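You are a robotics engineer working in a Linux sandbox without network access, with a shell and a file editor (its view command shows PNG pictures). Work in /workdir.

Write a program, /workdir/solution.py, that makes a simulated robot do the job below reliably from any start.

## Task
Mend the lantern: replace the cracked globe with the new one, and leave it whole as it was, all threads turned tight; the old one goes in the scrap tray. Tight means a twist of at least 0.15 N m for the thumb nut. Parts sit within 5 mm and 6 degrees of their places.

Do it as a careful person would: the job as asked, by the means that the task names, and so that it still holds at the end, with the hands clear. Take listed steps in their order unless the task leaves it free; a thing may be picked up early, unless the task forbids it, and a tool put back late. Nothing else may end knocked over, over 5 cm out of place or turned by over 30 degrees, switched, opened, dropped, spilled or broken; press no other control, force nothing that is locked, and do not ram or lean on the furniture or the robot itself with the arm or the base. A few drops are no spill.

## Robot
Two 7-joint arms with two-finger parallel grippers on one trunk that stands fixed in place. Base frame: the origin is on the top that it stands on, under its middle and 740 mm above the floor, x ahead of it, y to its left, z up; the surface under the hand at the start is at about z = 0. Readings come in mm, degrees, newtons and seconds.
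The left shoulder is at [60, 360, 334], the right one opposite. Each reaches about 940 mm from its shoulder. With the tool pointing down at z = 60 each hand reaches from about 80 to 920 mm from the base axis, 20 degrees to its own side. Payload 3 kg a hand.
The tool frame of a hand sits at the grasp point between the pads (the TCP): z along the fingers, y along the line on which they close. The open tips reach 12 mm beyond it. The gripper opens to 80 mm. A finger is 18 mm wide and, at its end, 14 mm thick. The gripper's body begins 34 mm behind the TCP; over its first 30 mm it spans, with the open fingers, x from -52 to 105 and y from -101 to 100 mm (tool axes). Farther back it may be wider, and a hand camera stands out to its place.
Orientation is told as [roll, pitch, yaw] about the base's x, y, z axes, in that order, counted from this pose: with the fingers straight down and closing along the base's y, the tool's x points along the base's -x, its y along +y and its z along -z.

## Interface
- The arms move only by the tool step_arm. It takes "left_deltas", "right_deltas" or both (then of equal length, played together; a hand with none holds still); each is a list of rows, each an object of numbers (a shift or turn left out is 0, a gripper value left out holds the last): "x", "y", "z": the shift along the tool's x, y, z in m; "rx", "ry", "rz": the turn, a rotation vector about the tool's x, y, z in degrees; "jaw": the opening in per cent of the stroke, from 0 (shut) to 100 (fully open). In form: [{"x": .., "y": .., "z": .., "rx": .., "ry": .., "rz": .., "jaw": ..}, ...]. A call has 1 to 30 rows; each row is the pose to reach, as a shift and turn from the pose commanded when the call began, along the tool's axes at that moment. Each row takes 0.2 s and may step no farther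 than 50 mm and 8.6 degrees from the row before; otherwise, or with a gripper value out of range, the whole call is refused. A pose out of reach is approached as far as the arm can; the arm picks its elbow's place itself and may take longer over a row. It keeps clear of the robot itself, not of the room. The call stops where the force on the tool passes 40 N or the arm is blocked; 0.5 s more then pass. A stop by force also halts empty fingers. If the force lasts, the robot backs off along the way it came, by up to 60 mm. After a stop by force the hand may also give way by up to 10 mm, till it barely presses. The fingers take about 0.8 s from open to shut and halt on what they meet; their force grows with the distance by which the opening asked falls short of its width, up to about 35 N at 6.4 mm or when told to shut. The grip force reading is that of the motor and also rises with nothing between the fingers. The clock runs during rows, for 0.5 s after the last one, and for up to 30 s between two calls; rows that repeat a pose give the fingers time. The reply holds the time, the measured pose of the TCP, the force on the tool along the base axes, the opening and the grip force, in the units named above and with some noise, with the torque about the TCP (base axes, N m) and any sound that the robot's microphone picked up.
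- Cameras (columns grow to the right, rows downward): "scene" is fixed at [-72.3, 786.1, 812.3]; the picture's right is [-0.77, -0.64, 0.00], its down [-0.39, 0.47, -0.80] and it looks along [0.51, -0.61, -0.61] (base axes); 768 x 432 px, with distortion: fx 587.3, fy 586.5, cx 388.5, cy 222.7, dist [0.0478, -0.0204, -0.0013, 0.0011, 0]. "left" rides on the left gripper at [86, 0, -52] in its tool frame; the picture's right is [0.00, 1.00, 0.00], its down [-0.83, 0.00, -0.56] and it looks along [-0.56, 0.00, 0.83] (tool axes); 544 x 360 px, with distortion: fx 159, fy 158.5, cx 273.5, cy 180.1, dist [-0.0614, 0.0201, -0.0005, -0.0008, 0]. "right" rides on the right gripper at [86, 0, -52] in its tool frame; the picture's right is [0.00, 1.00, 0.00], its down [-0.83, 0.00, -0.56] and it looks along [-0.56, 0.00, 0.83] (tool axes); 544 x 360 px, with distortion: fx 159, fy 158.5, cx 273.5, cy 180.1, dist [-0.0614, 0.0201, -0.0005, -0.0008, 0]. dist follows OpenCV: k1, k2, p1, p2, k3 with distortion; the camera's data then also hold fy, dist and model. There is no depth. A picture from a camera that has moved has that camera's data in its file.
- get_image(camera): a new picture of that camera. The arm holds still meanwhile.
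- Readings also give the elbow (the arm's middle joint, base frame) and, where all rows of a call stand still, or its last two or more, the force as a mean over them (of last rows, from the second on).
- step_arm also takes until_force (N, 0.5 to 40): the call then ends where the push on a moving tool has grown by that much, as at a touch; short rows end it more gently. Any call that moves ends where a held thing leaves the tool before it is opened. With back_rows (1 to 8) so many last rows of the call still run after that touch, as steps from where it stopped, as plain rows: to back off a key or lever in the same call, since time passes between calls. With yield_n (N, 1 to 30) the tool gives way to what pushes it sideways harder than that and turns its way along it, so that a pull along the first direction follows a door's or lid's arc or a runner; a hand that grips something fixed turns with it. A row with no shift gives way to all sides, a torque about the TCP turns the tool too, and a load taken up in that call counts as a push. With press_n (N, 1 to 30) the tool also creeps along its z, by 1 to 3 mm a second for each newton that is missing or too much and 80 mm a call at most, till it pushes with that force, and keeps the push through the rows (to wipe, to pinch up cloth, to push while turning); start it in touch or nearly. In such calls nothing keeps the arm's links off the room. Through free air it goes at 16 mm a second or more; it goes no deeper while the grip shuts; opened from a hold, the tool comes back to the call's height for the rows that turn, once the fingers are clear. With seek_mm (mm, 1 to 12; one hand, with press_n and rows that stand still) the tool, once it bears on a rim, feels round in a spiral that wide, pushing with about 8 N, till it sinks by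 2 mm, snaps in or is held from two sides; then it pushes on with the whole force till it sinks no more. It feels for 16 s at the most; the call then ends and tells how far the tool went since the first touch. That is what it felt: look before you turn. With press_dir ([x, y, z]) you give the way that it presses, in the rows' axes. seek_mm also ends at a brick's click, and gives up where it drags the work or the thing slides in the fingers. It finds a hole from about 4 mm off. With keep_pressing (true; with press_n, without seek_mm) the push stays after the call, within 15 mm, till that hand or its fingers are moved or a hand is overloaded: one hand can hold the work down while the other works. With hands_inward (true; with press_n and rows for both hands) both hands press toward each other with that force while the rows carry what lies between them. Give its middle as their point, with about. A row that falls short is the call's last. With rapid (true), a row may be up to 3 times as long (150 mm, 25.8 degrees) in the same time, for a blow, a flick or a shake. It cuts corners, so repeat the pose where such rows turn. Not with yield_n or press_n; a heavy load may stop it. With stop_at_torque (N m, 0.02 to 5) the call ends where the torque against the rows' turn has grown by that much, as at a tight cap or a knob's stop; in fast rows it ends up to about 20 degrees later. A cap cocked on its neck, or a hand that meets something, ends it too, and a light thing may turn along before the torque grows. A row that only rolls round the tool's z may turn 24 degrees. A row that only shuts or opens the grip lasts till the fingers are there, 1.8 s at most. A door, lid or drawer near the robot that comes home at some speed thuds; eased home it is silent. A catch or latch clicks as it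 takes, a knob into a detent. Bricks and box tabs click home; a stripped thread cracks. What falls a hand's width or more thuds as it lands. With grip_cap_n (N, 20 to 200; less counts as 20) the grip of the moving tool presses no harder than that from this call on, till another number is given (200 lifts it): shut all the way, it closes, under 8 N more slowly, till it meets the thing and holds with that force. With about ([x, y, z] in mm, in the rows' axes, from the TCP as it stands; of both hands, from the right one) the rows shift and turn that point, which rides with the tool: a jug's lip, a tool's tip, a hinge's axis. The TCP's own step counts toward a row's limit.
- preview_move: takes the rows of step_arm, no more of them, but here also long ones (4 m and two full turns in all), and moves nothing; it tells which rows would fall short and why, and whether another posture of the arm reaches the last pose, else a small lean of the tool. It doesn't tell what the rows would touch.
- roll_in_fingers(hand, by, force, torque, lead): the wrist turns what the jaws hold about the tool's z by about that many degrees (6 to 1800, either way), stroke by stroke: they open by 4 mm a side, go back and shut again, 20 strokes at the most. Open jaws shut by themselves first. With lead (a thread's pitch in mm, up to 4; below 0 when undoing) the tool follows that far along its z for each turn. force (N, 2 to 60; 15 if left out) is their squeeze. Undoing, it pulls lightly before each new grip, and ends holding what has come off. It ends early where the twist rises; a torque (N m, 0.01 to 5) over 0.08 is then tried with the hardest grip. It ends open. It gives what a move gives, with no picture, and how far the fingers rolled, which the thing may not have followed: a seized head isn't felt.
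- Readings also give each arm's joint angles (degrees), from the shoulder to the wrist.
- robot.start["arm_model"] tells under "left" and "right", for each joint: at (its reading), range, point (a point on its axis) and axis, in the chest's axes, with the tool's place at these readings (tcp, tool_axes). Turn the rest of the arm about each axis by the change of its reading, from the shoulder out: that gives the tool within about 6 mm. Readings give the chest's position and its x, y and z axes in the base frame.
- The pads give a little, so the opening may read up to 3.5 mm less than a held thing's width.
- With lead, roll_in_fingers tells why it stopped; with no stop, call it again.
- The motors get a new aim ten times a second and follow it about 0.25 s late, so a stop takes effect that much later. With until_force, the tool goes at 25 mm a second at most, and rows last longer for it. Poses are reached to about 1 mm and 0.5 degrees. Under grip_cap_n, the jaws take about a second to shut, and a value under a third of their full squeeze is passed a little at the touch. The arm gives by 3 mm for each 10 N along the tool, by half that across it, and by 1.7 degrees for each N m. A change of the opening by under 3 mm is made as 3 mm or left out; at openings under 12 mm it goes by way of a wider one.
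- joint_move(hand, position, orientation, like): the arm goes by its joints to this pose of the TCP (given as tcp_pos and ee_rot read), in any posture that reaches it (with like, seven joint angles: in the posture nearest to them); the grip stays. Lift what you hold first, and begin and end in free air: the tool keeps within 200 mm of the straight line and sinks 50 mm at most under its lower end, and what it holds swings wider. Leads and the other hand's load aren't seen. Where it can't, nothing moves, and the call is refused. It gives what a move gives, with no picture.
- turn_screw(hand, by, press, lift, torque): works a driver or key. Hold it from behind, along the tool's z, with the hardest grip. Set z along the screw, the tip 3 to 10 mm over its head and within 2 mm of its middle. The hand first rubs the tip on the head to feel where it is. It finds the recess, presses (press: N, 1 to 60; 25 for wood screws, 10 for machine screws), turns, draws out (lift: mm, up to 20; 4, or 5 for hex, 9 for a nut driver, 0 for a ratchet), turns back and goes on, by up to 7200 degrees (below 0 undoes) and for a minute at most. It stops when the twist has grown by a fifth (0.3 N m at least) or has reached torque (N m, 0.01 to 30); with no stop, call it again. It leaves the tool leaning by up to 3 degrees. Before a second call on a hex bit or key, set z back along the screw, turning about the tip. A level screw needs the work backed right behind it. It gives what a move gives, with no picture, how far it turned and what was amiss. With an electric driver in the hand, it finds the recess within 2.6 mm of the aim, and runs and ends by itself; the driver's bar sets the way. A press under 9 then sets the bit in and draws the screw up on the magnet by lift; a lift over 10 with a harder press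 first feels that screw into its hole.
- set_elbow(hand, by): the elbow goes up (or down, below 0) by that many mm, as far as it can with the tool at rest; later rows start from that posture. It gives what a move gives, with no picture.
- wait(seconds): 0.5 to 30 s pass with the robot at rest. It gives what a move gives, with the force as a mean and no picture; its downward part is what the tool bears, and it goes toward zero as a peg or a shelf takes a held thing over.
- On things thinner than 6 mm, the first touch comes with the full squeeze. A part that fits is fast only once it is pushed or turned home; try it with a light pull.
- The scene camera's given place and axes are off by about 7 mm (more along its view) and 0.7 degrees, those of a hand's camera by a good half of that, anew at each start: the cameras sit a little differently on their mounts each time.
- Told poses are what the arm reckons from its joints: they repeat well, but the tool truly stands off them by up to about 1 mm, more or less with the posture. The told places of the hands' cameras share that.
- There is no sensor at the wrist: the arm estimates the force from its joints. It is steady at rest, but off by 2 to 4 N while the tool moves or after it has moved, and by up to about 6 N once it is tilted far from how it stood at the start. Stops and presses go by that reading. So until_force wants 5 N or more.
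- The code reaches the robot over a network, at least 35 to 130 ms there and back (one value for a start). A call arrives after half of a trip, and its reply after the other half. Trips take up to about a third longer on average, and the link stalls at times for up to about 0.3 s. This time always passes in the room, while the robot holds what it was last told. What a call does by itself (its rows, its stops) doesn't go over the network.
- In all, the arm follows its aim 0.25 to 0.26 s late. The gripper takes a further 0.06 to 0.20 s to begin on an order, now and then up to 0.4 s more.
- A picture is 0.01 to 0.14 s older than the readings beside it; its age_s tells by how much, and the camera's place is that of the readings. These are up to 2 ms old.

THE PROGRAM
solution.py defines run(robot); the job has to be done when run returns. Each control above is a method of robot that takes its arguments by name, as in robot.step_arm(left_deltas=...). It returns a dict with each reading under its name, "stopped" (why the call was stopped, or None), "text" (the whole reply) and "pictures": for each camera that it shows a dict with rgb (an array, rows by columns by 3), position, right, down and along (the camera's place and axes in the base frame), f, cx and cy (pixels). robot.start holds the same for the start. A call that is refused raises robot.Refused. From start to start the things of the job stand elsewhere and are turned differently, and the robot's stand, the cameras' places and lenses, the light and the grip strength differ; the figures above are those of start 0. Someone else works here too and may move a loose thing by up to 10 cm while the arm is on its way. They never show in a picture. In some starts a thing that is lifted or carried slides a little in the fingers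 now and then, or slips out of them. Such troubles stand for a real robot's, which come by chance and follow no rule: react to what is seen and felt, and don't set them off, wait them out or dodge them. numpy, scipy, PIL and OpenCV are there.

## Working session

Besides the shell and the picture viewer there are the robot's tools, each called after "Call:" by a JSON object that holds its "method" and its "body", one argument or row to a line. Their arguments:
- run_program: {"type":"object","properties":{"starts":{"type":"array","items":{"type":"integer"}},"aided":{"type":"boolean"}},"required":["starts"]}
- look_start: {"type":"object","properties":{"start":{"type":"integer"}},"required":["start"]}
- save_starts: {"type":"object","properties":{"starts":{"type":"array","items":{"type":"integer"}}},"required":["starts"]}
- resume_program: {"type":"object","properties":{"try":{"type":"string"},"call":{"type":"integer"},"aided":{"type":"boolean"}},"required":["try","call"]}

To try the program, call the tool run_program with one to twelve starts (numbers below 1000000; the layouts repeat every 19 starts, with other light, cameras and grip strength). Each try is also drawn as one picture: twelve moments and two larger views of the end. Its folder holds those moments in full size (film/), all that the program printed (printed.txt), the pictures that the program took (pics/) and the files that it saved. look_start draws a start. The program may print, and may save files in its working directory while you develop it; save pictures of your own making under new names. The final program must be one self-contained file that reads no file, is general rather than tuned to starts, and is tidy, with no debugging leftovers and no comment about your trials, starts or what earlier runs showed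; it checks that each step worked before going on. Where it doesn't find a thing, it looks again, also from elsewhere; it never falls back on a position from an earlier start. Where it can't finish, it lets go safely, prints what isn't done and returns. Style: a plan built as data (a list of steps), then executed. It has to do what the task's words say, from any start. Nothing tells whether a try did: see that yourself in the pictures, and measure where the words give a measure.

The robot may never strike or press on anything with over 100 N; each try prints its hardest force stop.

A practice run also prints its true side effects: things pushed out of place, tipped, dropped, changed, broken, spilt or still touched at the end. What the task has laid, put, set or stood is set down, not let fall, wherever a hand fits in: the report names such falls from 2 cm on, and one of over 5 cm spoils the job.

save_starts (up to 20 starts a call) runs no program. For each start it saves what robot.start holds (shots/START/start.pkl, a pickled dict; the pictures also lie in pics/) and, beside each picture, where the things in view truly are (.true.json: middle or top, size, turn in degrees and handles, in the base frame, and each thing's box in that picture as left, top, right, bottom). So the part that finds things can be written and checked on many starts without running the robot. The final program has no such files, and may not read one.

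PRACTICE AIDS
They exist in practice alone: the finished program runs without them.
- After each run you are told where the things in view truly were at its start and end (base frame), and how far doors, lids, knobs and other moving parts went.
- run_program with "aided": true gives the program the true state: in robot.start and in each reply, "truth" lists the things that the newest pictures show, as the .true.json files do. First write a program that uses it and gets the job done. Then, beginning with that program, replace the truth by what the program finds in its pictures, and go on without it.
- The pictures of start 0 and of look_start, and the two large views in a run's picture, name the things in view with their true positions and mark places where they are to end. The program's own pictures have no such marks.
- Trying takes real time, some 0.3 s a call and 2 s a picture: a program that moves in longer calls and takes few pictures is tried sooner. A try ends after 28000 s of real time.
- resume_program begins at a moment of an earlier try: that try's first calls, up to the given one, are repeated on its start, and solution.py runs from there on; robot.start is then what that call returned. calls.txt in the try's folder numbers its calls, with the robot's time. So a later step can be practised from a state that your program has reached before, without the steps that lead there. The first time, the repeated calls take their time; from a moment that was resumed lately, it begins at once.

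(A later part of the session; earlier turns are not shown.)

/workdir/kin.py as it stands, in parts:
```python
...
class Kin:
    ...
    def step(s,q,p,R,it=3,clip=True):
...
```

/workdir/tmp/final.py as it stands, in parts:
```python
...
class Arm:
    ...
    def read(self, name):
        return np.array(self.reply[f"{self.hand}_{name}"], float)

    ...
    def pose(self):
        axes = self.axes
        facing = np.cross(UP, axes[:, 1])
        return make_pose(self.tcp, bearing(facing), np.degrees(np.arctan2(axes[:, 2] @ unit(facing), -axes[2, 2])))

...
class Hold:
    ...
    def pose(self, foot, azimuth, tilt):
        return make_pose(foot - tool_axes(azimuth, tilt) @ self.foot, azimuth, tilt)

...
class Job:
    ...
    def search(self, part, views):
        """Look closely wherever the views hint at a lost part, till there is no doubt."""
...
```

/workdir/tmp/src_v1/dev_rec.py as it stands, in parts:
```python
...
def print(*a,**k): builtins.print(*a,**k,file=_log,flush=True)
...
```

Call:
{"method": "run_program", "body": {
  "starts": [0,1,2,3,4,5,6,7,8,9],
  "aided": true
}}

```text
start 0: the program ran to its end; ended at 1322 s after 697 calls; force stops 0; side effects: none; picture: runs/016_start0/film.png
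truly, at the start (base frame, mm): gas lantern base middle [409.0, 201.0, 129.0], turned -41.0 degrees; new globe middle [306.0, 54.0, 41.0], turned 50.0 degrees; globe guard middle [409.0, 201.0, 167.0], turned -41.0 degrees; lantern shade middle [409.0, 201.0, 220.0], turned -41.0 degrees; vent cap middle [409.0, 201.0, 240.0], turned -41.0 degrees; thumb nut middle [409.0, 201.0, 255.0], turned -41.0 degrees; cracked globe middle [409.0, 201.0, 159.0], turned -41.0 degrees; scrap top [384.0, -145.0, 4.0], turned -70.0 degrees; leaflet middle [638.0, 404.0, 133.0], turned -96.0 degrees
truly, at the end (base frame, mm): gas lantern base middle [409.0, 201.0, 129.0], turned -41.0 degrees; new globe middle [564.0, 14.0, 41.0], turned 20.0 degrees; globe guard middle [409.0, 202.0, 167.0], turned -42.0 degrees; lantern shade middle [409.0, 202.0, 220.0], turned -81.0 degrees; vent cap middle [409.0, 202.0, 240.0], turned -82.0 degrees; thumb nut middle [485.0, 33.0, 7.0], turned 76.0 degrees; cracked globe middle [408.0, 201.0, 159.0], turned -41.0 degrees; scrap top [384.0, -145.0, 4.0], turned -70.0 degrees
21 troubles 0 slips ['GAVE UP lift off the vent cap true c=[409.0, 201.0, 240.0] t', 'GAVE UP lift off the shade true c=[409.0, 201.0, 220.0] tilt', 'GAVE UP lift off the globe guard true c=[409.0, 201.0, 167.0', 'GAVE UP put the cracked globe into the scrap tray true c=[40']

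start 1: the program ran to its end; ended at 1213 s after 576 calls; force stops 0; side effects: none; picture: runs/016_start1/film.png
truly, at the start (base frame, mm): gas lantern base middle [367.0, 207.0, 129.0], turned -105.0 degrees; new globe middle [338.0, 56.0, 41.0], turned -70.0 degrees; globe guard middle [367.0, 207.0, 167.0], turned -105.0 degrees; lantern shade middle [367.0, 207.0, 220.0], turned -105.0 degrees; vent cap middle [367.0, 207.0, 240.0], turned -105.0 degrees; thumb nut middle [367.0, 207.0, 255.0], turned -105.0 degrees; cracked globe middle [367.0, 207.0, 159.0], turned -105.0 degrees; scrap top [332.0, -159.0, 4.0], turned -93.0 degrees; leaflet middle [590.0, 479.0, 133.0], turned -80.0 degrees
truly, at the end (base frame, mm): gas lantern base middle [366.0, 207.0, 129.0], turned -105.0 degrees; new globe middle [366.0, 207.0, 159.0], turned -99.0 degrees; globe guard middle [363.0, 205.0, 167.0], turned -9.0 degrees; lantern shade middle [366.0, 207.0, 220.0], turned -138.0 degrees; vent cap middle [366.0, 206.0, 240.0], turned -105.0 degrees; thumb nut middle [366.0, 207.0, 255.0], turned -50.0 degrees; cracked globe middle [334.0, -161.0, 45.0], turned 165.0 degrees; scrap top [334.0, -159.0, 4.0], turned -93.0 degrees
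6 troubles 1 slips ['mended']

start 2: the program ran to its end; ended at 1236 s after 663 calls; force stops 4, the hardest at 40 N; side effects: gl shade was dropped, not set down; gl guard was dropped, not set down; picture: runs/016_start2/film.png
truly, at the start (base frame, mm): gas lantern base middle [295.0, 213.0, 129.0], turned -104.0 degrees; new globe middle [428.0, 65.0, 41.0], turned 44.0 degrees; globe guard middle [295.0, 213.0, 167.0], turned -104.0 degrees; lantern shade middle [295.0, 213.0, 220.0], turned -104.0 degrees; vent cap middle [295.0, 213.0, 240.0], turned -104.0 degrees; thumb nut middle [295.0, 213.0, 255.0], turned -104.0 degrees; cracked globe middle [295.0, 213.0, 159.0], turned -104.0 degrees; scrap top [220.0, -78.0, 4.0], turned -102.0 degrees; leaflet middle [569.0, 435.0, 133.0], turned -104.0 degrees
truly, at the end (base frame, mm): gas lantern base middle [295.0, 213.0, 129.0], turned -104.0 degrees; new globe middle [294.0, 213.0, 159.0], turned 10.0 degrees; globe guard middle [273.0, 78.0, 49.0], turned 29.0 degrees; lantern shade middle [293.0, -134.0, 15.0], turned 123.0 degrees; vent cap middle [370.0, 46.0, 9.0], turned -83.0 degrees; thumb nut middle [189.0, 64.0, 7.0], turned -33.0 degrees; cracked globe middle [214.0, -76.0, 45.0], turned 16.0 degrees
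19 troubles 0 slips ['GAVE UP lift off the shade true c=[320.0, -137.0, 12.0] tilt', 'GAVE UP put the globe guard back true c=[273.0, 77.0, 49.0] ', 'GAVE UP put the vent cap back true c=[370.0, 46.0, 58.0] til']

start 3: the program ran to its end; ended at 1803 s after 974 calls; force stops 3, the hardest at 40 N; side effects: gl globe is still touched; picture: runs/016_start3/film.png
truly, at the start (base frame, mm): gas lantern base middle [372.0, 127.0, 129.0], turned -133.0 degrees; new globe middle [416.0, -21.0, 41.0], turned 158.0 degrees; globe guard middle [372.0, 127.0, 167.0], turned -133.0 degrees; lantern shade middle [372.0, 127.0, 220.0], turned -133.0 degrees; vent cap middle [372.0, 127.0, 240.0], turned -133.0 degrees; thumb nut middle [372.0, 127.0, 255.0], turned -133.0 degrees; cracked globe middle [372.0, 127.0, 159.0], turned -133.0 degrees; scrap top [433.0, -263.0, 4.0], turned -92.0 degrees; leaflet middle [645.0, 388.0, 133.0], turned -97.0 degrees; scrap tray middle [433.0, -263.0, 15.0], turned -92.0 degrees
truly, at the end (base frame, mm): gas lantern base middle [369.0, 124.0, 129.0], turned -134.0 degrees; new globe middle [369.0, 120.0, 267.0], turned 99.0 degrees; globe guard middle [368.0, 125.0, 167.0], turned -139.0 degrees; lantern shade middle [368.0, 124.0, 220.0], turned -112.0 degrees; vent cap middle [369.0, 123.0, 240.0], turned -117.0 degrees; thumb nut middle [369.0, 124.0, 262.0], turned -9.0 degrees; cracked globe middle [368.0, 124.0, 159.0], turned -134.0 degrees; scrap top [433.0, -263.0, 4.0], turned -92.0 degrees; leaflet middle [645.0, 388.0, 133.0], turned -97.0 degrees
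27 troubles 0 slips ['GAVE UP unscrew the thumb nut and set it aside true c=[372.0', 'GAVE UP lift off the vent cap true c=[369.0, 124.0, 240.0] t', 'GAVE UP lift off the shade true c=[370.0, 124.0, 220.0] tilt', 'GAVE UP lift off the globe guard true c=[370.0, 128.0, 167.0', 'GAVE UP fit the new globe true c=[369.0, 120.0, 267.0] tilt ']

start 4: the program ran to its end; ended at 1811 s after 925 calls; force stops 0; side effects: none; picture: runs/016_start4/film.png
truly, at the start (base frame, mm): gas lantern base middle [410.0, 89.0, 129.0], turned -98.0 degrees; new globe middle [320.0, -60.0, 41.0], turned 0.0 degrees; globe guard middle [410.0, 89.0, 167.0], turned -98.0 degrees; lantern shade middle [410.0, 89.0, 220.0], turned -98.0 degrees; vent cap middle [410.0, 89.0, 240.0], turned -98.0 degrees; thumb nut middle [410.0, 89.0, 255.0], turned -98.0 degrees; cracked globe middle [410.0, 89.0, 159.0], turned -98.0 degrees; scrap top [513.0, -257.0, 4.0], turned -123.0 degrees
truly, at the end (base frame, mm): gas lantern base middle [410.0, 89.0, 129.0], turned -98.0 degrees; new globe middle [410.0, 90.0, 159.0], turned -30.0 degrees; globe guard middle [410.0, 89.0, 167.0], turned 27.0 degrees; lantern shade middle [410.0, 89.0, 220.0], turned -95.0 degrees; vent cap middle [410.0, 90.0, 240.0], turned -98.0 degrees; thumb nut middle [218.0, 87.0, 13.0], turned -44.0 degrees; cracked globe middle [514.0, -254.0, 45.0], turned -156.0 degrees; scrap top [513.0, -257.0, 4.0], turned -123.0 degrees
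7 troubles 0 slips ['GAVE UP unscrew the thumb nut and set it aside true c=[218.0']

start 5: the program ran to its end; ended at 1716 s after 1005 calls; force stops 0; side effects: none; picture: runs/016_start5/film.png
truly, at the start (base frame, mm): gas lantern base middle [373.0, 105.0, 129.0], turned -114.0 degrees; new globe middle [526.0, -30.0, 41.0], turned -21.0 degrees; globe guard middle [373.0, 105.0, 167.0], turned -114.0 degrees; lantern shade middle [373.0, 105.0, 220.0], turned -114.0 degrees; vent cap middle [373.0, 105.0, 240.0], turned -114.0 degrees; thumb nut middle [373.0, 105.0, 255.0], turned -114.0 degrees; cracked globe middle [373.0, 105.0, 159.0], turned -114.0 degrees; scrap top [404.0, -252.0, 4.0], turned -119.0 degrees; leaflet middle [627.0, 330.0, 133.0], turned -99.0 degrees
truly, at the end (base frame, mm): gas lantern base middle [373.0, 105.0, 129.0], turned -113.0 degrees; new globe middle [374.0, 107.0, 159.0], turned -22.0 degrees; globe guard middle [272.0, -134.0, 36.0], turned -11.0 degrees; lantern shade middle [563.0, -38.0, 12.0], turned -142.0 degrees; vent cap middle [480.0, -45.0, 9.0], turned 42.0 degrees; thumb nut middle [375.0, -79.0, 7.0], turned -68.0 degrees; cracked globe middle [406.0, -250.0, 45.0], turned -83.0 degrees; scrap top [404.0, -252.0, 4.0], turned -119.0 degrees
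19 troubles 0 slips ['GAVE UP put the globe guard back true c=[272.0, -134.0, 36.0', 'GAVE UP put the shade back true c=[374.0, 105.0, 211.0] tilt', 'GAVE UP put the vent cap back true c=[373.0, 106.0, 230.0] t']

start 6: the program ran to its end; ended at 1606 s after 773 calls; force stops 0; side effects: none; picture: runs/016_start6/film.png
truly, at the start (base frame, mm): gas lantern base middle [381.0, 106.0, 129.0], turned -109.0 degrees; new globe middle [271.0, -54.0, 41.0], turned 30.0 degrees; globe guard middle [381.0, 106.0, 167.0], turned -109.0 degrees; lantern shade middle [381.0, 106.0, 220.0], turned -109.0 degrees; vent cap middle [381.0, 106.0, 240.0], turned -109.0 degrees; thumb nut middle [381.0, 106.0, 255.0], turned -109.0 degrees; cracked globe middle [381.0, 106.0, 159.0], turned -109.0 degrees; scrap top [375.0, -220.0, 4.0], turned -119.0 degrees; leaflet middle [606.0, 392.0, 133.0], turned -93.0 degrees
truly, at the end (base frame, mm): gas lantern base middle [381.0, 105.0, 129.0], turned -110.0 degrees; new globe middle [380.0, 106.0, 159.0], turned -1.0 degrees; globe guard middle [378.0, 105.0, 167.0], turned -60.0 degrees; lantern shade middle [380.0, 105.0, 219.0], turned -98.0 degrees; vent cap middle [380.0, 105.0, 240.0], turned -99.0 degrees; thumb nut middle [381.0, 105.0, 255.0], turned 40.0 degrees; cracked globe middle [330.0, -243.0, 45.0], turned 20.0 degrees; scrap top [375.0, -219.0, 4.0], turned -119.0 degrees
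11 troubles 2 slips ['mended']

start 7: the program ran to its end; ended at 1176 s after 625 calls; force stops 0; side effects: none; picture: runs/016_start7/film.png
truly, at the start (base frame, mm): gas lantern base middle [339.0, 178.0, 129.0], turned -66.0 degrees; new globe middle [259.0, -35.0, 41.0], turned 108.0 degrees; globe guard middle [339.0, 178.0, 167.0], turned -66.0 degrees; lantern shade middle [339.0, 178.0, 220.0], turned -66.0 degrees; vent cap middle [339.0, 178.0, 240.0], turned -66.0 degrees; thumb nut middle [339.0, 178.0, 255.0], turned -66.0 degrees; cracked globe middle [339.0, 178.0, 159.0], turned -66.0 degrees; scrap top [462.0, -148.0, 4.0], turned -91.0 degrees; leaflet middle [571.0, 314.0, 133.0], turned -86.0 degrees
truly, at the end (base frame, mm): gas lantern base middle [339.0, 178.0, 129.0], turned -66.0 degrees; new globe middle [339.0, 177.0, 159.0], turned 18.0 degrees; globe guard middle [339.0, 177.0, 167.0], turned 23.0 degrees; lantern shade middle [399.0, 110.0, 45.0], turned -103.0 degrees; vent cap middle [465.0, 95.0, 9.0], turned -134.0 degrees; thumb nut middle [211.0, 132.0, 7.0], turned 62.0 degrees; cracked globe middle [460.0, -149.0, 45.0], turned -126.0 degrees; scrap top [462.0, -148.0, 4.0], turned -91.0 degrees
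19 troubles 0 slips ['GAVE UP unscrew the thumb nut and set it aside true c=[211.0', 'GAVE UP put the shade back true c=[379.0, 115.0, 48.0] tilt ', 'GAVE UP put the vent cap back true c=[465.0, 95.0, 9.0] tilt']

start 8: the program ran to its end; ended at 808 s after 391 calls; force stops 0; side effects: gl old is still touched; picture: runs/016_start8/film.png
truly, at the start (base frame, mm): gas lantern base middle [390.0, 220.0, 129.0], turned -164.0 degrees; new globe middle [175.0, 23.0, 41.0], turned -155.0 degrees; globe guard middle [390.0, 220.0, 167.0], turned -164.0 degrees; lantern shade middle [390.0, 220.0, 220.0], turned -164.0 degrees; vent cap middle [390.0, 220.0, 240.0], turned -164.0 degrees; thumb nut middle [390.0, 220.0, 255.0], turned -164.0 degrees; cracked globe middle [390.0, 220.0, 159.0], turned -164.0 degrees; scrap top [426.0, -240.0, 4.0], turned -119.0 degrees; leaflet middle [595.0, 507.0, 133.0], turned -89.0 degrees
truly, at the end (base frame, mm): gas lantern base middle [390.0, 220.0, 129.0], turned -164.0 degrees; new globe middle [175.0, 23.0, 41.0], turned -156.0 degrees; globe guard middle [59.0, -152.0, 37.0], turned -145.0 degrees; lantern shade middle [168.0, 179.0, 12.0], turned 35.0 degrees; vent cap middle [496.0, 70.0, 9.0], turned 174.0 degrees; thumb nut middle [356.0, 40.0, 7.0], turned -105.0 degrees; cracked globe middle [590.0, 62.0, 41.0], turned 169.0 degrees; scrap top [426.0, -240.0, 4.0], turned -119.0 degrees; scrap tray middle [426.0, -240.0, 15.0], turned -119.0 degrees; leaflet middle [595.0, 507.0, 133.0], turned -89.0 degrees
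17 troubles 0 slips ['GAVE UP lift off the shade true c=[168.0, 179.0, 12.0] tilt ', 'GAVE UP lift off the globe guard true c=[59.0, -152.0, 37.0]', 'GAVE UP put the cracked globe into the scrap tray true c=[59']

start 9: the program ran to its end; ended at 1580 s after 756 calls; force stops 0; side effects: gl shade was dropped, not set down; gl guard was dropped, not set down; picture: runs/016_start9/film.png
truly, at the start (base frame, mm): gas lantern base middle [291.0, 123.0, 129.0], turned -63.0 degrees; new globe middle [442.0, 82.0, 41.0], turned 101.0 degrees; globe guard middle [291.0, 123.0, 167.0], turned -63.0 degrees; lantern shade middle [291.0, 123.0, 220.0], turned -63.0 degrees; vent cap middle [291.0, 123.0, 240.0], turned -63.0 degrees; thumb nut middle [291.0, 123.0, 255.0], turned -63.0 degrees; cracked globe middle [291.0, 123.0, 159.0], turned -63.0 degrees; scrap top [262.0, -172.0, 4.0], turned -108.0 degrees; leaflet middle [634.0, 377.0, 133.0], turned -96.0 degrees
truly, at the end (base frame, mm): gas lantern base middle [291.0, 123.0, 129.0], turned -63.0 degrees; new globe middle [291.0, 124.0, 159.0], turned 108.0 degrees; globe guard middle [292.0, 125.0, 167.0], turned 97.0 degrees; lantern shade middle [401.0, 225.0, 12.0], turned 40.0 degrees; vent cap middle [444.0, 20.0, 9.0], turned -32.0 degrees; thumb nut middle [359.0, -50.0, 7.0], turned -57.0 degrees; cracked globe middle [263.0, -174.0, 45.0], turned -33.0 degrees; scrap top [262.0, -172.0, 4.0], turned -108.0 degrees
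15 troubles 0 slips ['GAVE UP lift off the shade true c=[401.0, 225.0, 12.0] tilt ', 'GAVE UP put the vent cap back true c=[290.0, 124.0, 231.0] t']
```

```bash
cd /workdir; cat > lg.sh <<'E'
#!/bin/sh
# lg.sh run from-pattern count
sed -n "/$2/,\$p" runs/$1/log.txt | grep -v "roll_in_fingers\|lantern seen" | sed 's/ q \[.*//; s/ F=.*w=/ w=/; s/ F \[.*//; s/  */ /g; s/\.0\b//g; s/; the commanded pose.*//; s/thumb nut/nut/g; s/globe guard/guard/g; s/lantern shade/shade/g; s/vent cap/cap/g; s/ yaw [-0-9.]*//' | cut -c1-${4:-150} | head -$3
E
chmod +x lg.sh; python3 - <<'E'
import re,glob
for r in sorted(glob.glob('/workdir/runs/016_*')):
    L=open(r+'/log.txt').read().split('\n'); step=''
    for i,l in enumerate(L):
        if re.match('[a-z]',l): step=l
        if 'FORCED' in l:
            rest=[]
            for m in L[i+1:]:
                if re.match('[a-z]',m): break
                rest.append(m)
            t=next((re.search(r'true c=(.*) yaw',m)[1] for m in rest if 'true c=' in m),'?')
            tr=[m.split('trouble: ')[1][:38] for m in rest if 'trouble' in m][1:]
            print(r[-6:],step[:24],'|',re.sub(' +',' ',l.split('at')[1])[:22],'->',t.replace('.0',''),'GAVE' if any('GAVE' in m for m in rest) else 'ok',list(dict.fromkeys(tr)))
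E
```

```text
start0 unscrew the thumb nut an |  [473.9 57.2 133.3 69. -> [465, 80, 7] tilt 0 ok []
start0 lift off the vent cap |  [326.4 192.6 290.7 17 -> [409, 201, 240] tilt 0 GAVE ['the vent cap is not in sight']
start1 lift off the vent cap |  [475.8 9.8 80.6 -58.5 -> [460, 41, 9] tilt 0 ok []
start1 lift off the globe guard |  [474.3 -50.5 282.2 -3 -> [436, -126, 37] tilt 90 ok []
start1 put the globe guard back |  [397.4 124.6 378. -9. -> [428, 63, 49] tilt 0 ok []
start1 put the vent cap back |  [408.6 132. 291.2 -27 -> [440, 76, 9] tilt 0 ok []
start2 unscrew the thumb nut an |  [191. 65. 54.2 -15.2  -> [199, 73, 7] tilt 0 ok []
start2 lift off the vent cap |  [482.7 75.8 244.4 -35 -> [567, 89, 9] tilt 180 ok []
start2 lift off the shade |  [439.5 1.7 232.1 -36. -> [320, -137, 12] tilt 180 GAVE ['the lantern shade is not in sight', 'something is in the way to the lantern']
start2 lift off the globe guard |  [ 398.5 -118.9 140.1  -> [383, -62, 49] tilt 0 ok []
start2 put the globe guard back |  [355.3 9.2 353.9 -8.2 -> [273, 77, 49] tilt 180 GAVE []
start2 put the vent cap back |  [411.4 126.1 290.8 -4 -> [468, 88, 9] tilt 180 GAVE ['there is nothing under the vent cap', 'the right arm did not get there: stopp']
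start4 unscrew the thumb nut an |  [234.7 150.3 172.2 64 -> [198, 159, 7] tilt 180 GAVE ['the thumb nut does not stand', 'the thumb nut is not in sight']
start4 lift off the globe guard |  [520.2 15.6 376.6 117 -> [506, -6, 37] tilt 90 ok []
start4 put the shade back |  [318.3 164.9 276.1 -1 -> [303, 178, 12] tilt 0 ok []
start5 lift off the vent cap |  [284.8 38.8 290.6 -72 -> [128, -45, 9] tilt 0 ok ['the vent cap is not in sight', 'the new globe is not where it was']
start5 lift off the globe guard |  [315.8 -31.3 325. 146 -> [326, 9, 49] tilt 0 ok []
start5 put the globe guard back |  [301.9 -64.2 220.1 17 -> [273, -151, 37] tilt 90 GAVE ['the fingers did not close on the globe', 'the globe guard is not in sight']
start5 put the vent cap back |  [429.6 -10.2 243.8 -5 -> [438, -29, 9] tilt 0 GAVE ['there is nothing under the vent cap', 'something is in the way to the vent ca']
start6 unscrew the thumb nut an |  [485. -45.4 54.5 40.5 -> [484, -45, 7] tilt 0 ok []
start6 lift off the vent cap |  [459.9 -59.9 211.8 -6 -> [451, -35, 9] tilt 0 ok []
start6 lift off the globe guard |  [487.4 -91.7 378.2 11 -> [448, -12, 49] tilt 0 ok []
start6 put the globe guard back |  [487.5 -96.1 354.3 -5 -> [378, -197, 53] tilt 180 ok ['the fingers did not close on the globe', 'the lantern shade is not where it was', 'it slipped out of the fingers']
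start6 put the vent cap back |  [506.5 42.9 185.7 -38 -> [532, 31, 9] tilt 0 ok ['it slipped out of the fingers']
start6 set the thumb nut on its |  [391.5 84.2 291.1 -33 -> [429, 33, 7] tilt 0 ok []
start7 unscrew the thumb nut an |  [187.6 122.6 132.3 73 -> [211, 132, 7] tilt 0 GAVE ['the thumb nut is not in sight']
start7 lift off the vent cap |  [365.8 100.3 291.8 -8 -> [318, 92, 9] tilt 0 ok ['the vent cap is not in sight']
start7 lift off the globe guard |  [ 592.8 -270.5 143.6  -> [585, -256, 49] tilt 0 ok []
start7 put the globe guard back |  [ 560.8 -218.8 204.9  -> [595, -269, 49] tilt 0 ok []
start7 put the shade back |  [ 339.4 175.4 302.1 - -> [379, 115, 48] tilt 49 GAVE ['the lantern shade is not in sight']
start7 put the vent cap back |  [ 339.6 178. 290.1 -1 -> [465, 95, 9] tilt 180 GAVE ['the vent cap is not in sight', 'there is no room for the arm']
start8 unscrew the thumb nut an |  [335.3 44.3 54.4 30.8 -> [334, 43, 7] tilt 0 ok []
start8 lift off the vent cap |  [480.6 90. 132.9 -56. -> [467, 113, 9] tilt 0 ok []
start8 lift off the shade |  [335.5 205.7 301.8 12 -> [168, 178, 12] tilt 180 GAVE ['something is in the way to the lantern']
start8 lift off the globe guard |  [433.1 -15. 140.4 120 -> [59, -152, 37] tilt 90 GAVE ['there is no room for the arm']
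start9 unscrew the thumb nut an |  [355.9 -50.7 173. -20 -> [359, -54, 7] tilt 0 ok []
start9 lift off the vent cap |  [435.8 -70.7 55.2 -59 -> [422, -52, 9] tilt 0 ok []
start9 lift off the shade |  [516.9 -4.2 144.9 -56 -> [401, 228, 12] tilt 180 GAVE ['something is in the way to the lantern']
start9 lift off the globe guard |  [532.7 -64.4 167.1 13 -> [494, -33, 49] tilt 0 ok []
start9 put the globe guard back |  [297.2 120.6 379.2 16 -> [507, -43, 49] tilt 180 ok ['the globe guard is not in sight']
start9 put the vent cap back |  [428.3 -61.2 80.3 -43 -> [434, -70, 9] tilt 0 GAVE ['there is nothing under the vent cap']
```

```bash
cd /workdir; cat mk.sh; wc -l src/*.py; ls runs | tail -15; cat lg.sh; cat h.py
```

```text
#!/bin/sh
cd /workdir/src; cat a_head.py b_arm.py c_parts.py e_view.py f_world.py d_plan.py g_job.py > ../tmp/final.py
if [ "$1" = dev ]; then cat ../tmp/final.py dev_rec.py dev_log.py $2 > ../solution.py; else cp ../tmp/final.py ../solution.py; fi
python3 -m py_compile ../solution.py; wc -l ../solution.py
   28 src/a_head.py
  237 src/b_arm.py
  163 src/c_parts.py
  206 src/d_plan.py
    6 src/dev_base.py
   49 src/dev_log.py
   24 src/dev_rec.py
  179 src/e_view.py
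  232 src/f_world.py
  398 src/g_job.py
  110 src/x_aided.py
   30 src/x_drop.py
   19 src/x_grip.py
   10 src/x_look.py
    7 src/x_survey.py
 1698 total
015_start105
015_start106
015_start109
015_start111
015_start112
016_start0
016_start1
016_start2
016_start3
016_start4
016_start5
016_start6
016_start7
016_start8
016_start9
#!/bin/sh
# lg.sh run from-pattern count
sed -n "/$2/,\$p" runs/$1/log.txt | grep -v "roll_in_fingers\|lantern seen" | sed 's/ q \[.*//; s/ F=.*w=/ w=/; s/ F \[.*//; s/  */ /g; s/\.0\b//g; s/; the commanded pose.*//; s/thumb nut/nut/g; s/globe guard/guard/g; s/lantern shade/shade/g; s/vent cap/cap/g; s/ yaw [-0-9.]*//' | cut -c1-${4:-150} | head -$3
from off import *
import cv2,time,json
G=build('a_head','b_arm','c_parts','e_view','f_world','d_plan','g_job'); globals().update({k:v for k,v in G.items() if not k.startswith('__')})
PARTS={p.name:p for p in (NUT,CAP,SHADE,GUARD,NEW_GLOBE,OLD_GLOBE)}
def snap(run,i): return pickle.load(open(glob.glob(f'/workdir/runs/{run}/snap_{int(i):03d}_*')[0],'rb'))
def cam_of(run):
    d=pickle.load(open(sorted(glob.glob(f'/workdir/runs/{run}/snap_*'))[-1],'rb')); return Camera(d['mount'],d['wood'])
def V(d,cam=None): return View(d['pictures']['right'],fake_arm(d,G),cam or Camera(d['mount'],d['wood']))
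R14=[f'014_start{s}' for s in (101,102,103,104,105,106,108,109,111,112)]
R15=[f'015_start{s}' for s in (102,103,104,105,106,109,111,112)]
def tagged(run,pat): return [pickle.load(open(f,'rb')) for f in sorted(glob.glob(f'/workdir/runs/{run}/snap_*{pat}*'))]
```

```bash
cd /workdir; cat src/a_head.py src/b_arm.py src/c_parts.py
```

```text
"""Mend the lantern: take it apart, scrap the cracked globe, fit the new one, build it up again.

The right arm does the work and finds everything with its own camera. Lengths are in mm, angles in
degrees, places in the base frame. A hand pose is [x, y, z, azimuth, tilt]: the camera's side of the
hand faces the azimuth, and the fingers lean that way from straight down by the tilt.
"""
from contextlib import suppress
from dataclasses import dataclass, replace
from functools import cached_property
from itertools import cycle, product

import cv2
import numpy as np
from scipy import ndimage
from scipy.spatial.transform import Rotation

UP = np.array([0.0, 0.0, 1.0])
FINGERS_DOWN = np.diag([-1.0, 1.0, -1.0])


class Trouble(Exception):
    """A step did not work out."""


class Slipped(Trouble):
    """The part is no longer in the fingers."""


# ---------------------------------------------------------------- poses and the arm's model

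def wrap(angle):
    return (angle + 180.0) % 360.0 - 180.0


def unit(v):
    return v / np.maximum(np.linalg.norm(v, axis=-1, keepdims=True), 1e-9)


def grid(*spans):
    return np.stack(np.meshgrid(*spans, indexing="ij"), -1).astype(float)


def heading(angle):
    return np.array([np.cos(np.radians(angle)), np.sin(np.radians(angle)), 0.0])


def bearing(v):
    return float(np.degrees(np.arctan2(v[1], v[0])))


def apart(a, b):
    """Distance as seen from above."""
    return np.hypot(a[..., 0] - b[..., 0], a[..., 1] - b[..., 1])


def tool_axes(azimuth, tilt):
    """The tool's axes as columns, for one hand pose or an array of them."""
    a, t = np.broadcast_arrays(np.radians(azimuth), np.radians(tilt))
    x = np.stack([np.cos(t) * np.cos(a), np.cos(t) * np.sin(a), np.sin(t)], -1)
    z = np.stack([np.sin(t) * np.cos(a), np.sin(t) * np.sin(a), -np.cos(t)], -1)
    return np.stack([x, np.cross(z, x), z], -1)


def make_pose(point, azimuth, tilt):
    shape = np.broadcast_shapes(np.shape(point)[:-1], np.shape(azimuth), np.shape(tilt))
    pose = np.empty(shape + (5,))
    pose[..., :3], pose[..., 3], pose[..., 4] = point, azimuth, tilt
    return pose


def drawn_back(pose, by):
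    """The pose moved backward along the fingers."""
    return make_pose(pose[..., :3] - by * tool_axes(pose[..., 3], pose[..., 4])[..., 2], pose[..., 3], pose[..., 4])


def at_height(pose, z):
    pose = np.array(pose, float)
    pose[..., 2] = z
    return pose


def raised(pose, by):
    return at_height(pose, pose[..., 2] + by)


class Chain:
    """Kinematics of one arm, for many postures at once."""

    # Spheres round the hand and wrist, in the tool frame: x, y, z, radius.
    HAND = np.array([[0, y, -64, 33] for y in (-72, -36, 0, 36, 72)]
                    + [[-34, 0, -50, 20], [90, 0, -64, 24], [55, 0, -85, 18],
                       [0, 0, -115, 48], [0, -55, -125, 36], [0, 0, -165, 50], [0, 0, -210, 54]], float)

    def __init__(self, start, hand):
        model = start["arm_model"][hand]
        chest, origin = np.array(start["chest axes"], float).T, np.array(start["chest position"], float)
        self.at, self.range = np.array(model["at"], float), np.array(model["range"], float)
        self.points = np.array(model["point"]) @ chest.T + origin
        self.axes = unit(np.array(model["axis"]) @ chest.T)
        self.tcp = chest @ model["tcp"] + origin
        self.tool = Rotation.from_matrix(chest @ np.array(model["tool_axes"]).T).as_matrix()
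        self.shoulder = self.points[0]
        self.cross = np.cross(np.eye(3), self.axes[:, None])

    def forward(self, q):
        """TCP, tool axes, joint points and joint axes for postures q (n by 7)."""
        angle = np.radians(q - self.at)[..., None, None]
        turns = np.eye(3) + np.sin(angle) * self.cross + (1 - np.cos(angle)) * (self.cross @ self.cross)
        rot, shift = np.eye(3)[None], np.zeros((len(q), 3))
        points, axes = np.empty((2, len(q), 7, 3))
        for j in range(7):
            points[:, j], axes[:, j] = rot @ self.points[j] + shift, rot @ self.axes[j]
            rot = rot @ turns[:, j]
            shift = points[:, j] - rot @ self.points[j]
        return rot @ self.tcp + shift, rot @ self.tool, points, axes

    def reach(self, q, poses, rounds):
        """Postures for the poses by least joint motion, as the arm finds them, and the miss in mm."""
        goal = tool_axes(poses[..., 3], poses[..., 4])
        for _ in range(rounds):
            tcp, tool, points, axes = self.forward(q)
            turn = Rotation.from_matrix(goal @ tool.transpose(0, 2, 1)).as_rotvec()
            error = np.concatenate([(poses[..., :3] - tcp) / 1000, turn], 1)
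            jac = np.concatenate([np.cross(axes, tcp[:, None] - points) / 1000, axes], 2)
            step = jac @ np.linalg.solve(jac.transpose(0, 2, 1) @ jac + 1e-5 * np.eye(6), error[..., None])
            step = np.degrees(step[..., 0])
            q = q + step * np.minimum(1, 20 / np.abs(step).max(1).clip(1e-9))[:, None]
            q = q.clip(self.range[:, 0], self.range[:, 1])
        return q, 1000 * np.linalg.norm(error * [1, 1, 1, 0.2, 0.2, 0.2], axis=1)

    def postures(self, poses):
        """Elbow-up postures for each pose: (index of the pose, joint angles)."""
        seeds = np.array([[-swing * 0.7, 30, swing, 110, wrist, 70, roll] for swing in (-45, 0, 45)
                          for wrist, roll in ((0, -90), (0, 30), (70, 30), (-70, -30))], float)
        index = np.repeat(np.arange(len(poses)), len(seeds))
        q = np.tile(seeds, (len(poses), 1))
        away = poses[index, :2] - self.shoulder[:2]
        q[:, 0] += np.degrees(np.arctan2(away[:, 1], away[:, 0])) * self.axes[0, 2]
        q, miss = self.reach(q, poses[index], 22)
        good = (miss < 0.5) & (self.margin(q) > 8) & (np.abs(q[:, 2]) < 85)
        index, q = index[good], q[good]
        _, first = np.unique(np.column_stack([index, np.round(q[:, [2, 4, 6]] / 30)]), axis=0, return_index=True)
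        return index[first], q[first]

    def margin(self, q):
        return np.minimum(q - self.range[:, 0], self.range[:, 1] - q).min(-1)

    def spheres(self, q, opening):
        """Centres and radii of spheres that cover the hand and, the last nine, the forearm."""
        tcp, tool, points, axes = self.forward(q)
        fingers = [[0, side * (opening / 2 + out), z, radius] for side in (-1, 1)
                   for out, z, radius in ((7, 3, 9), (16, -18, 12))]
        hand = np.vstack([self.HAND, fingers])
        wrist, along, pin = points[:, 4], axes[:, 4], axes[:, 5]
        arm = [(wrist - 25 * pin, 56), (wrist + 25 * pin, 56), (wrist + 75 * pin, 56),
               (wrist - 90 * along + 85 * pin, 42), (wrist - 170 * along + 55 * pin, 48),
               (wrist - 240 * along, 62), (wrist - 320 * along, 64),
               (points[:, 3] + 55 * axes[:, 3], 64), (points[:, 3] - 55 * axes[:, 3], 64)]
        centres = tcp[:, None] + hand[:, :3] @ tool.transpose(0, 2, 1)
        return (np.concatenate([centres, np.stack([c for c, _ in arm], 1)], 1),
                np.concatenate([hand[:, 3], [r for _, r in arm]]))


class Arm:
    """Moves one arm and keeps its latest readings."""

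    def __init__(self, robot, hand):
        self.robot, self.hand, self.reply = robot, hand, robot.start
        self.chain = Chain(robot.start, hand)

    def read(self, name):
        return np.array(self.reply[f"{self.hand}_{name}"], float)

    @property
    def joints(self):
        return self.read("joint angles")

    @property
    def width(self):
        return float(self.read("gripper_width"))

    @property
    def tcp(self):
        return self.read("tcp_pos")

    @property
    def axes(self):
        return Rotation.from_euler("xyz", self.read("ee_rot"), degrees=True).as_matrix() @ FINGERS_DOWN

    @property
    def pose(self):
        axes = self.axes
        facing = np.cross(UP, axes[:, 1])
        return make_pose(self.tcp, bearing(facing), np.degrees(np.arctan2(axes[:, 2] @ unit(facing), -axes[2, 2])))

    def call(self, name, **arguments):
        try:
            self.reply = getattr(self.robot, name)(**arguments)
        except self.robot.Refused as refusal:
            raise Trouble(f"{name} was refused: {refusal}") from refusal
        if "left the tool" in (self.reply["stopped"] or ""):
            raise Slipped("it slipped out of the fingers")
        return self.reply["stopped"]

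    def rows(self, rows, **options):
        return self.call("step_arm", **{f"{self.hand}_deltas": rows}, **options)

    def try_move(self, *poses, step=30.0, opening=None, **options):
        """Go straight from pose to pose, at most `step` a row. Returns why it stopped, or None.

        The turn to the first pose takes the shorter way round; later ones are taken as written.
        """
        way = np.array(poses, float)
        last = self.pose
        last[3] = way[0, 3] - wrap(way[0, 3] - last[3])
        path = []
        for k, pose in enumerate(way):
            span = pose - last
            if k < len(way) - 1 and np.abs(span).max() < 1.5:
                continue
            count = int(np.ceil(max(np.linalg.norm(span[:3]) / step, np.linalg.norm(span[3:]) / 7.0, 1)))
            path += [last + span * n / count for n in range(1, count + 1)]
            last = pose
        while path:
            tcp, axes, rows, first = self.tcp, self.axes, [], path[0]
            while path and len(rows) < 30 and np.abs(path[0] - first)[3:].sum() < 160:
                pose = path.pop(0)
                turn = Rotation.from_matrix(axes.T @ tool_axes(*pose[3:])).as_rotvec(degrees=True)
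                values = [*(axes.T @ (pose[:3] - tcp) / 1000), *turn]
                rows.append(dict(zip(("x", "y", "z", "rx", "ry", "rz"), map(float, values))))
                if opening is not None:
                    rows[-1]["jaw"] = opening / 0.8
            stopped = self.rows(rows, **options)
            if stopped:
                return stopped
            if np.linalg.norm(self.tcp - pose[:3]) > 5 or np.abs(wrap(self.pose - pose)[3:]).max() > 3:
                return "it fell short"
        return None

    def move(self, *poses, **options):
        stopped = self.try_move(*poses, **options)
        if stopped:
            raise Trouble(f"the {self.hand} arm did not get there: {stopped}")

    def settle(self, pose, within=0.3):
        """Correct the pose until it is met closely."""
        for _ in range(4):
            turn = Rotation.from_matrix(self.axes.T @ tool_axes(*pose[3:])).magnitude()
            if np.linalg.norm(self.tcp - pose[:3]) < within and np.degrees(turn) < within:
                break
            self.move(pose)

    def jaws(self, opening):
        self.rows([{"jaw": opening / 0.8}])

    def swing_to(self, q):
        """Go by the joints to this posture."""
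        tcp, tool, _, _ = self.chain.forward(q[None])
        angles = Rotation.from_matrix(tool[0] @ FINGERS_DOWN).as_euler("xyz", degrees=True)
        stopped = self.call("joint_move", hand=self.hand, position=tcp[0].tolist(),
                            orientation=angles.tolist(), like=q.tolist())
        if stopped:
            raise Trouble(f"the {self.hand} arm did not get there: {stopped}")


# ---------------------------------------------------------------- the lantern's parts

ROD_TOP = 258.5
NUT_HOME = 248.2   # height of the nut's foot when it is screwed down
TRAY_FLOOR = 4.0
SIDE_TILT = 65.0   # the rod would meet the palm of a hand that took the guard or a globe from above


@dataclass(frozen=True)
class Shape:
    """A round body. Circles: (radius, height) of its edges. Solids: (low, high, their radii, bore)."""
    circles: tuple
    solids: tuple = ()

    @property
    def radius(self):
        return max(radius for radius, _ in self.circles)

    @property
    def height(self):
        return max(height for _, height in self.circles)

    def with_on_top(self, other, seat):
        return Shape(self.circles + tuple((radius, height + seat) for radius, height in other.circles),
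                     self.solids + tuple((low + seat, high + seat, *rest) for low, high, *rest in other.solids))


@dataclass(frozen=True, eq=False)
class Part:
    name: str
    shape: Shape
    colour: str
    patch: tuple            # radius and height of a ring on it that has this colour
    seat: float             # height of its foot where it is put on the lantern
    tip: float              # the fingertips reach down to this height over its foot
    width: float            # opening of the fingers on it
    opening: float          # opening to come and go with
    tilt: float = 0.0
    short: float = 0.0      # a tilted hand stays this far short of its axis
    foot_tip: float = 0.0   # the fingertips reach up to this height when they come from its foot
    slack: float = 12.0     # it is home when it bears within this height over its seat
    period: float = 0.0     # it goes back turned as it was, give or take this angle (0: any turn will do)
    leans: tuple = (0, 90)  # it can rest with its axis at these angles to the vertical
    two_way: bool = False   # both ends are alike
    plain: tuple = ()       # circles on its top that show no edge, where its underside would


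BASE = Shape(((41.3, 117), (26, 122.5), (63.5, 48.5), (63.5, 0)),
             ((0, 48.5, 63.5, 63.5, 0), (48.5, 80, 63.5, 40, 0), (112, 117, 41.3, 41.3, 0)))
GLASS = Shape(((29.2, 82), (29.2, 48), (29.2, 34), (29.2, 0)))

NUT = Part("thumb nut",
           Shape(((3, 14), (11.5, 14), (12.5, 5), (7, 0), (3, 0)), ((5, 13.5, 12.5, 12.5, 0), (0, 5, 7, 7, 0))),
           "brass", patch=(7.5, 9.5), seat=254.3, tip=2.5, width=23.7, opening=46,
           foot_tip=11.5, slack=2.1, leans=(0, 90, 180), plain=((6.5, 14), (7.3, 14), (8, 14)))
CAP = Part("vent cap", Shape(((3.5, 16), (23, 17), (23, 0), (3.5, 1)), ((0, 17, 23, 23, 5),)),
           "grey", patch=(14, 8.5), seat=231.5, tip=2.5, width=44.6, opening=70,
           period=360, two_way=True)
SHADE = Part("lantern shade",
             Shape(((54, 2.2), (10.8, 24), (3.5, 23)), ((0, 12, 54, 11, 5), (12, 24, 10.8, 10.8, 5))),
             "green", patch=(38, 6), seat=208, tip=13.5, width=21.2, opening=48, period=360, leans=(0,))
GUARD = Part("globe guard",
             Shape(((21, 97.5), (36.4, 86.5), (36.5, 3), (32.5, 3)),
                   ((84, 97.5, 24, 24, 21), (82, 86.5, 36.4, 36.4, 21))),
             "grey", patch=(30, 86), seat=118, tip=87.8, width=47.5, opening=80, tilt=SIDE_TILT,
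             short=5.5, foot_tip=16, period=90, leans=(0, 90, 180))
NEW_GLOBE = Part("new globe", GLASS, "grey", patch=(29, 41), seat=118, tip=60, width=57, opening=80,
                 tilt=SIDE_TILT, slack=2.1, two_way=True)
OLD_GLOBE = replace(NEW_GLOBE, name="cracked globe")


@dataclass(frozen=True)
class Lie:
    """How a round thing lies: the middle of its foot, and the direction from foot to top."""
    foot: np.ndarray
    axis: np.ndarray

    @property
    def lean(self):
        return float(np.degrees(np.arccos(np.clip(self.axis[2], -1, 1))))

    def at(self, height):
        return self.foot + height * self.axis

    def ring(self, radius, height, count=24):
        first = unit(np.cross(self.axis, np.eye(3)[np.abs(self.axis).argmin()]))
        angle = np.linspace(0, 2 * np.pi, count, endpoint=False)[:, None]
        return self.at(height) + radius * (np.cos(angle) * first + np.sin(angle) * np.cross(self.axis, first))

    def lowest(self, shape):
        slope = np.hypot(*self.axis[:2])
        return min(self.at(height)[2] - radius * slope for radius, height in shape.circles + ((0, 0),))


def standing(foot):
    return Lie(np.array(foot, float), UP)


def resting(part, spot, axis):
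    """The part on the surface at `spot`, with its coloured ring over that spot."""
    lie = Lie(spot - part.patch[1] * axis, axis)
    return Lie(lie.foot + UP * (spot[2] - lie.lowest(part.shape)), axis)


def tip_depth(tilt):
    """How far the fingertips' lowest edge lies under the TCP."""
    return 12 * abs(np.cos(np.radians(tilt))) + 9 * abs(np.sin(np.radians(tilt)))


def body_depth(tilt):
    """How far the rest of the hand reaches under the TCP."""
    return (Chain.HAND[:, 3] - Chain.HAND[:, :3] @ tool_axes(0, tilt)[2]).max()


@dataclass(frozen=True)
class Hold:
    """A part in the fingers: its foot and axis in the tool frame."""
    part: Part
    foot: np.ndarray
    axis: np.ndarray

    @classmethod
    def of(cls, part, lie, tcp, axes):
        return cls(part, (lie.foot - tcp) @ axes, lie.axis @ axes)

    @classmethod
    def planned(cls, part, lie, azimuth, tilt, short):
        """The hold of a hand that takes the part across its round side, at the end that faces the hand."""
        axes = tool_axes(azimuth, tilt)
        level = cls.of(part, lie, lie.foot, axes).level
        along = part.tip + tip_depth(level) if abs(level) < 100 else part.foot_tip - tip_depth(level)
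        tcp = lie.at(along) + short * np.sign(round(level)) * np.cross(axes[:, 1], lie.axis)
        tcp[2] = max(tcp[2], lie.lowest(part.shape) + max(tip_depth(tilt), body_depth(tilt)) + 1.5)
        return cls.of(part, lie, tcp, axes)

    @property
    def level(self):
        """The hand's tilt at which the part is upright."""
        return float(np.degrees(np.arctan2(self.axis[0], -self.axis[2])))

    def lie(self, tcp, axes):
        return Lie(tcp + axes @ self.foot, axes @ self.axis)

    def pose(self, foot, azimuth, tilt):
        return make_pose(foot - tool_axes(azimuth, tilt) @ self.foot, azimuth, tilt)

    @cached_property
    def landing(self):
        """How the part is set down: upright, or else on its side, as nearly as the hand's bulk allows.

        Gives the degrees that it falls short by, the hand's tilt and the height of the part's foot.
        """
        options = []
        for tilt in np.arange(-50, 80) + self.level % 1:
            lie = self.lie(np.zeros(3), tool_axes(0, tilt))
            height = -lie.lowest(self.part.shape)
            if height > body_depth(tilt) + 1:
                options.append((min(lie.lean, 30 + abs(lie.lean - 90)), tilt, height + lie.foot[2]))
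        return min(options)

    def down_on(self, spot, azimuth):
        _, tilt, height = self.landing
        return self.pose(spot + UP * height, azimuth, tilt)
```

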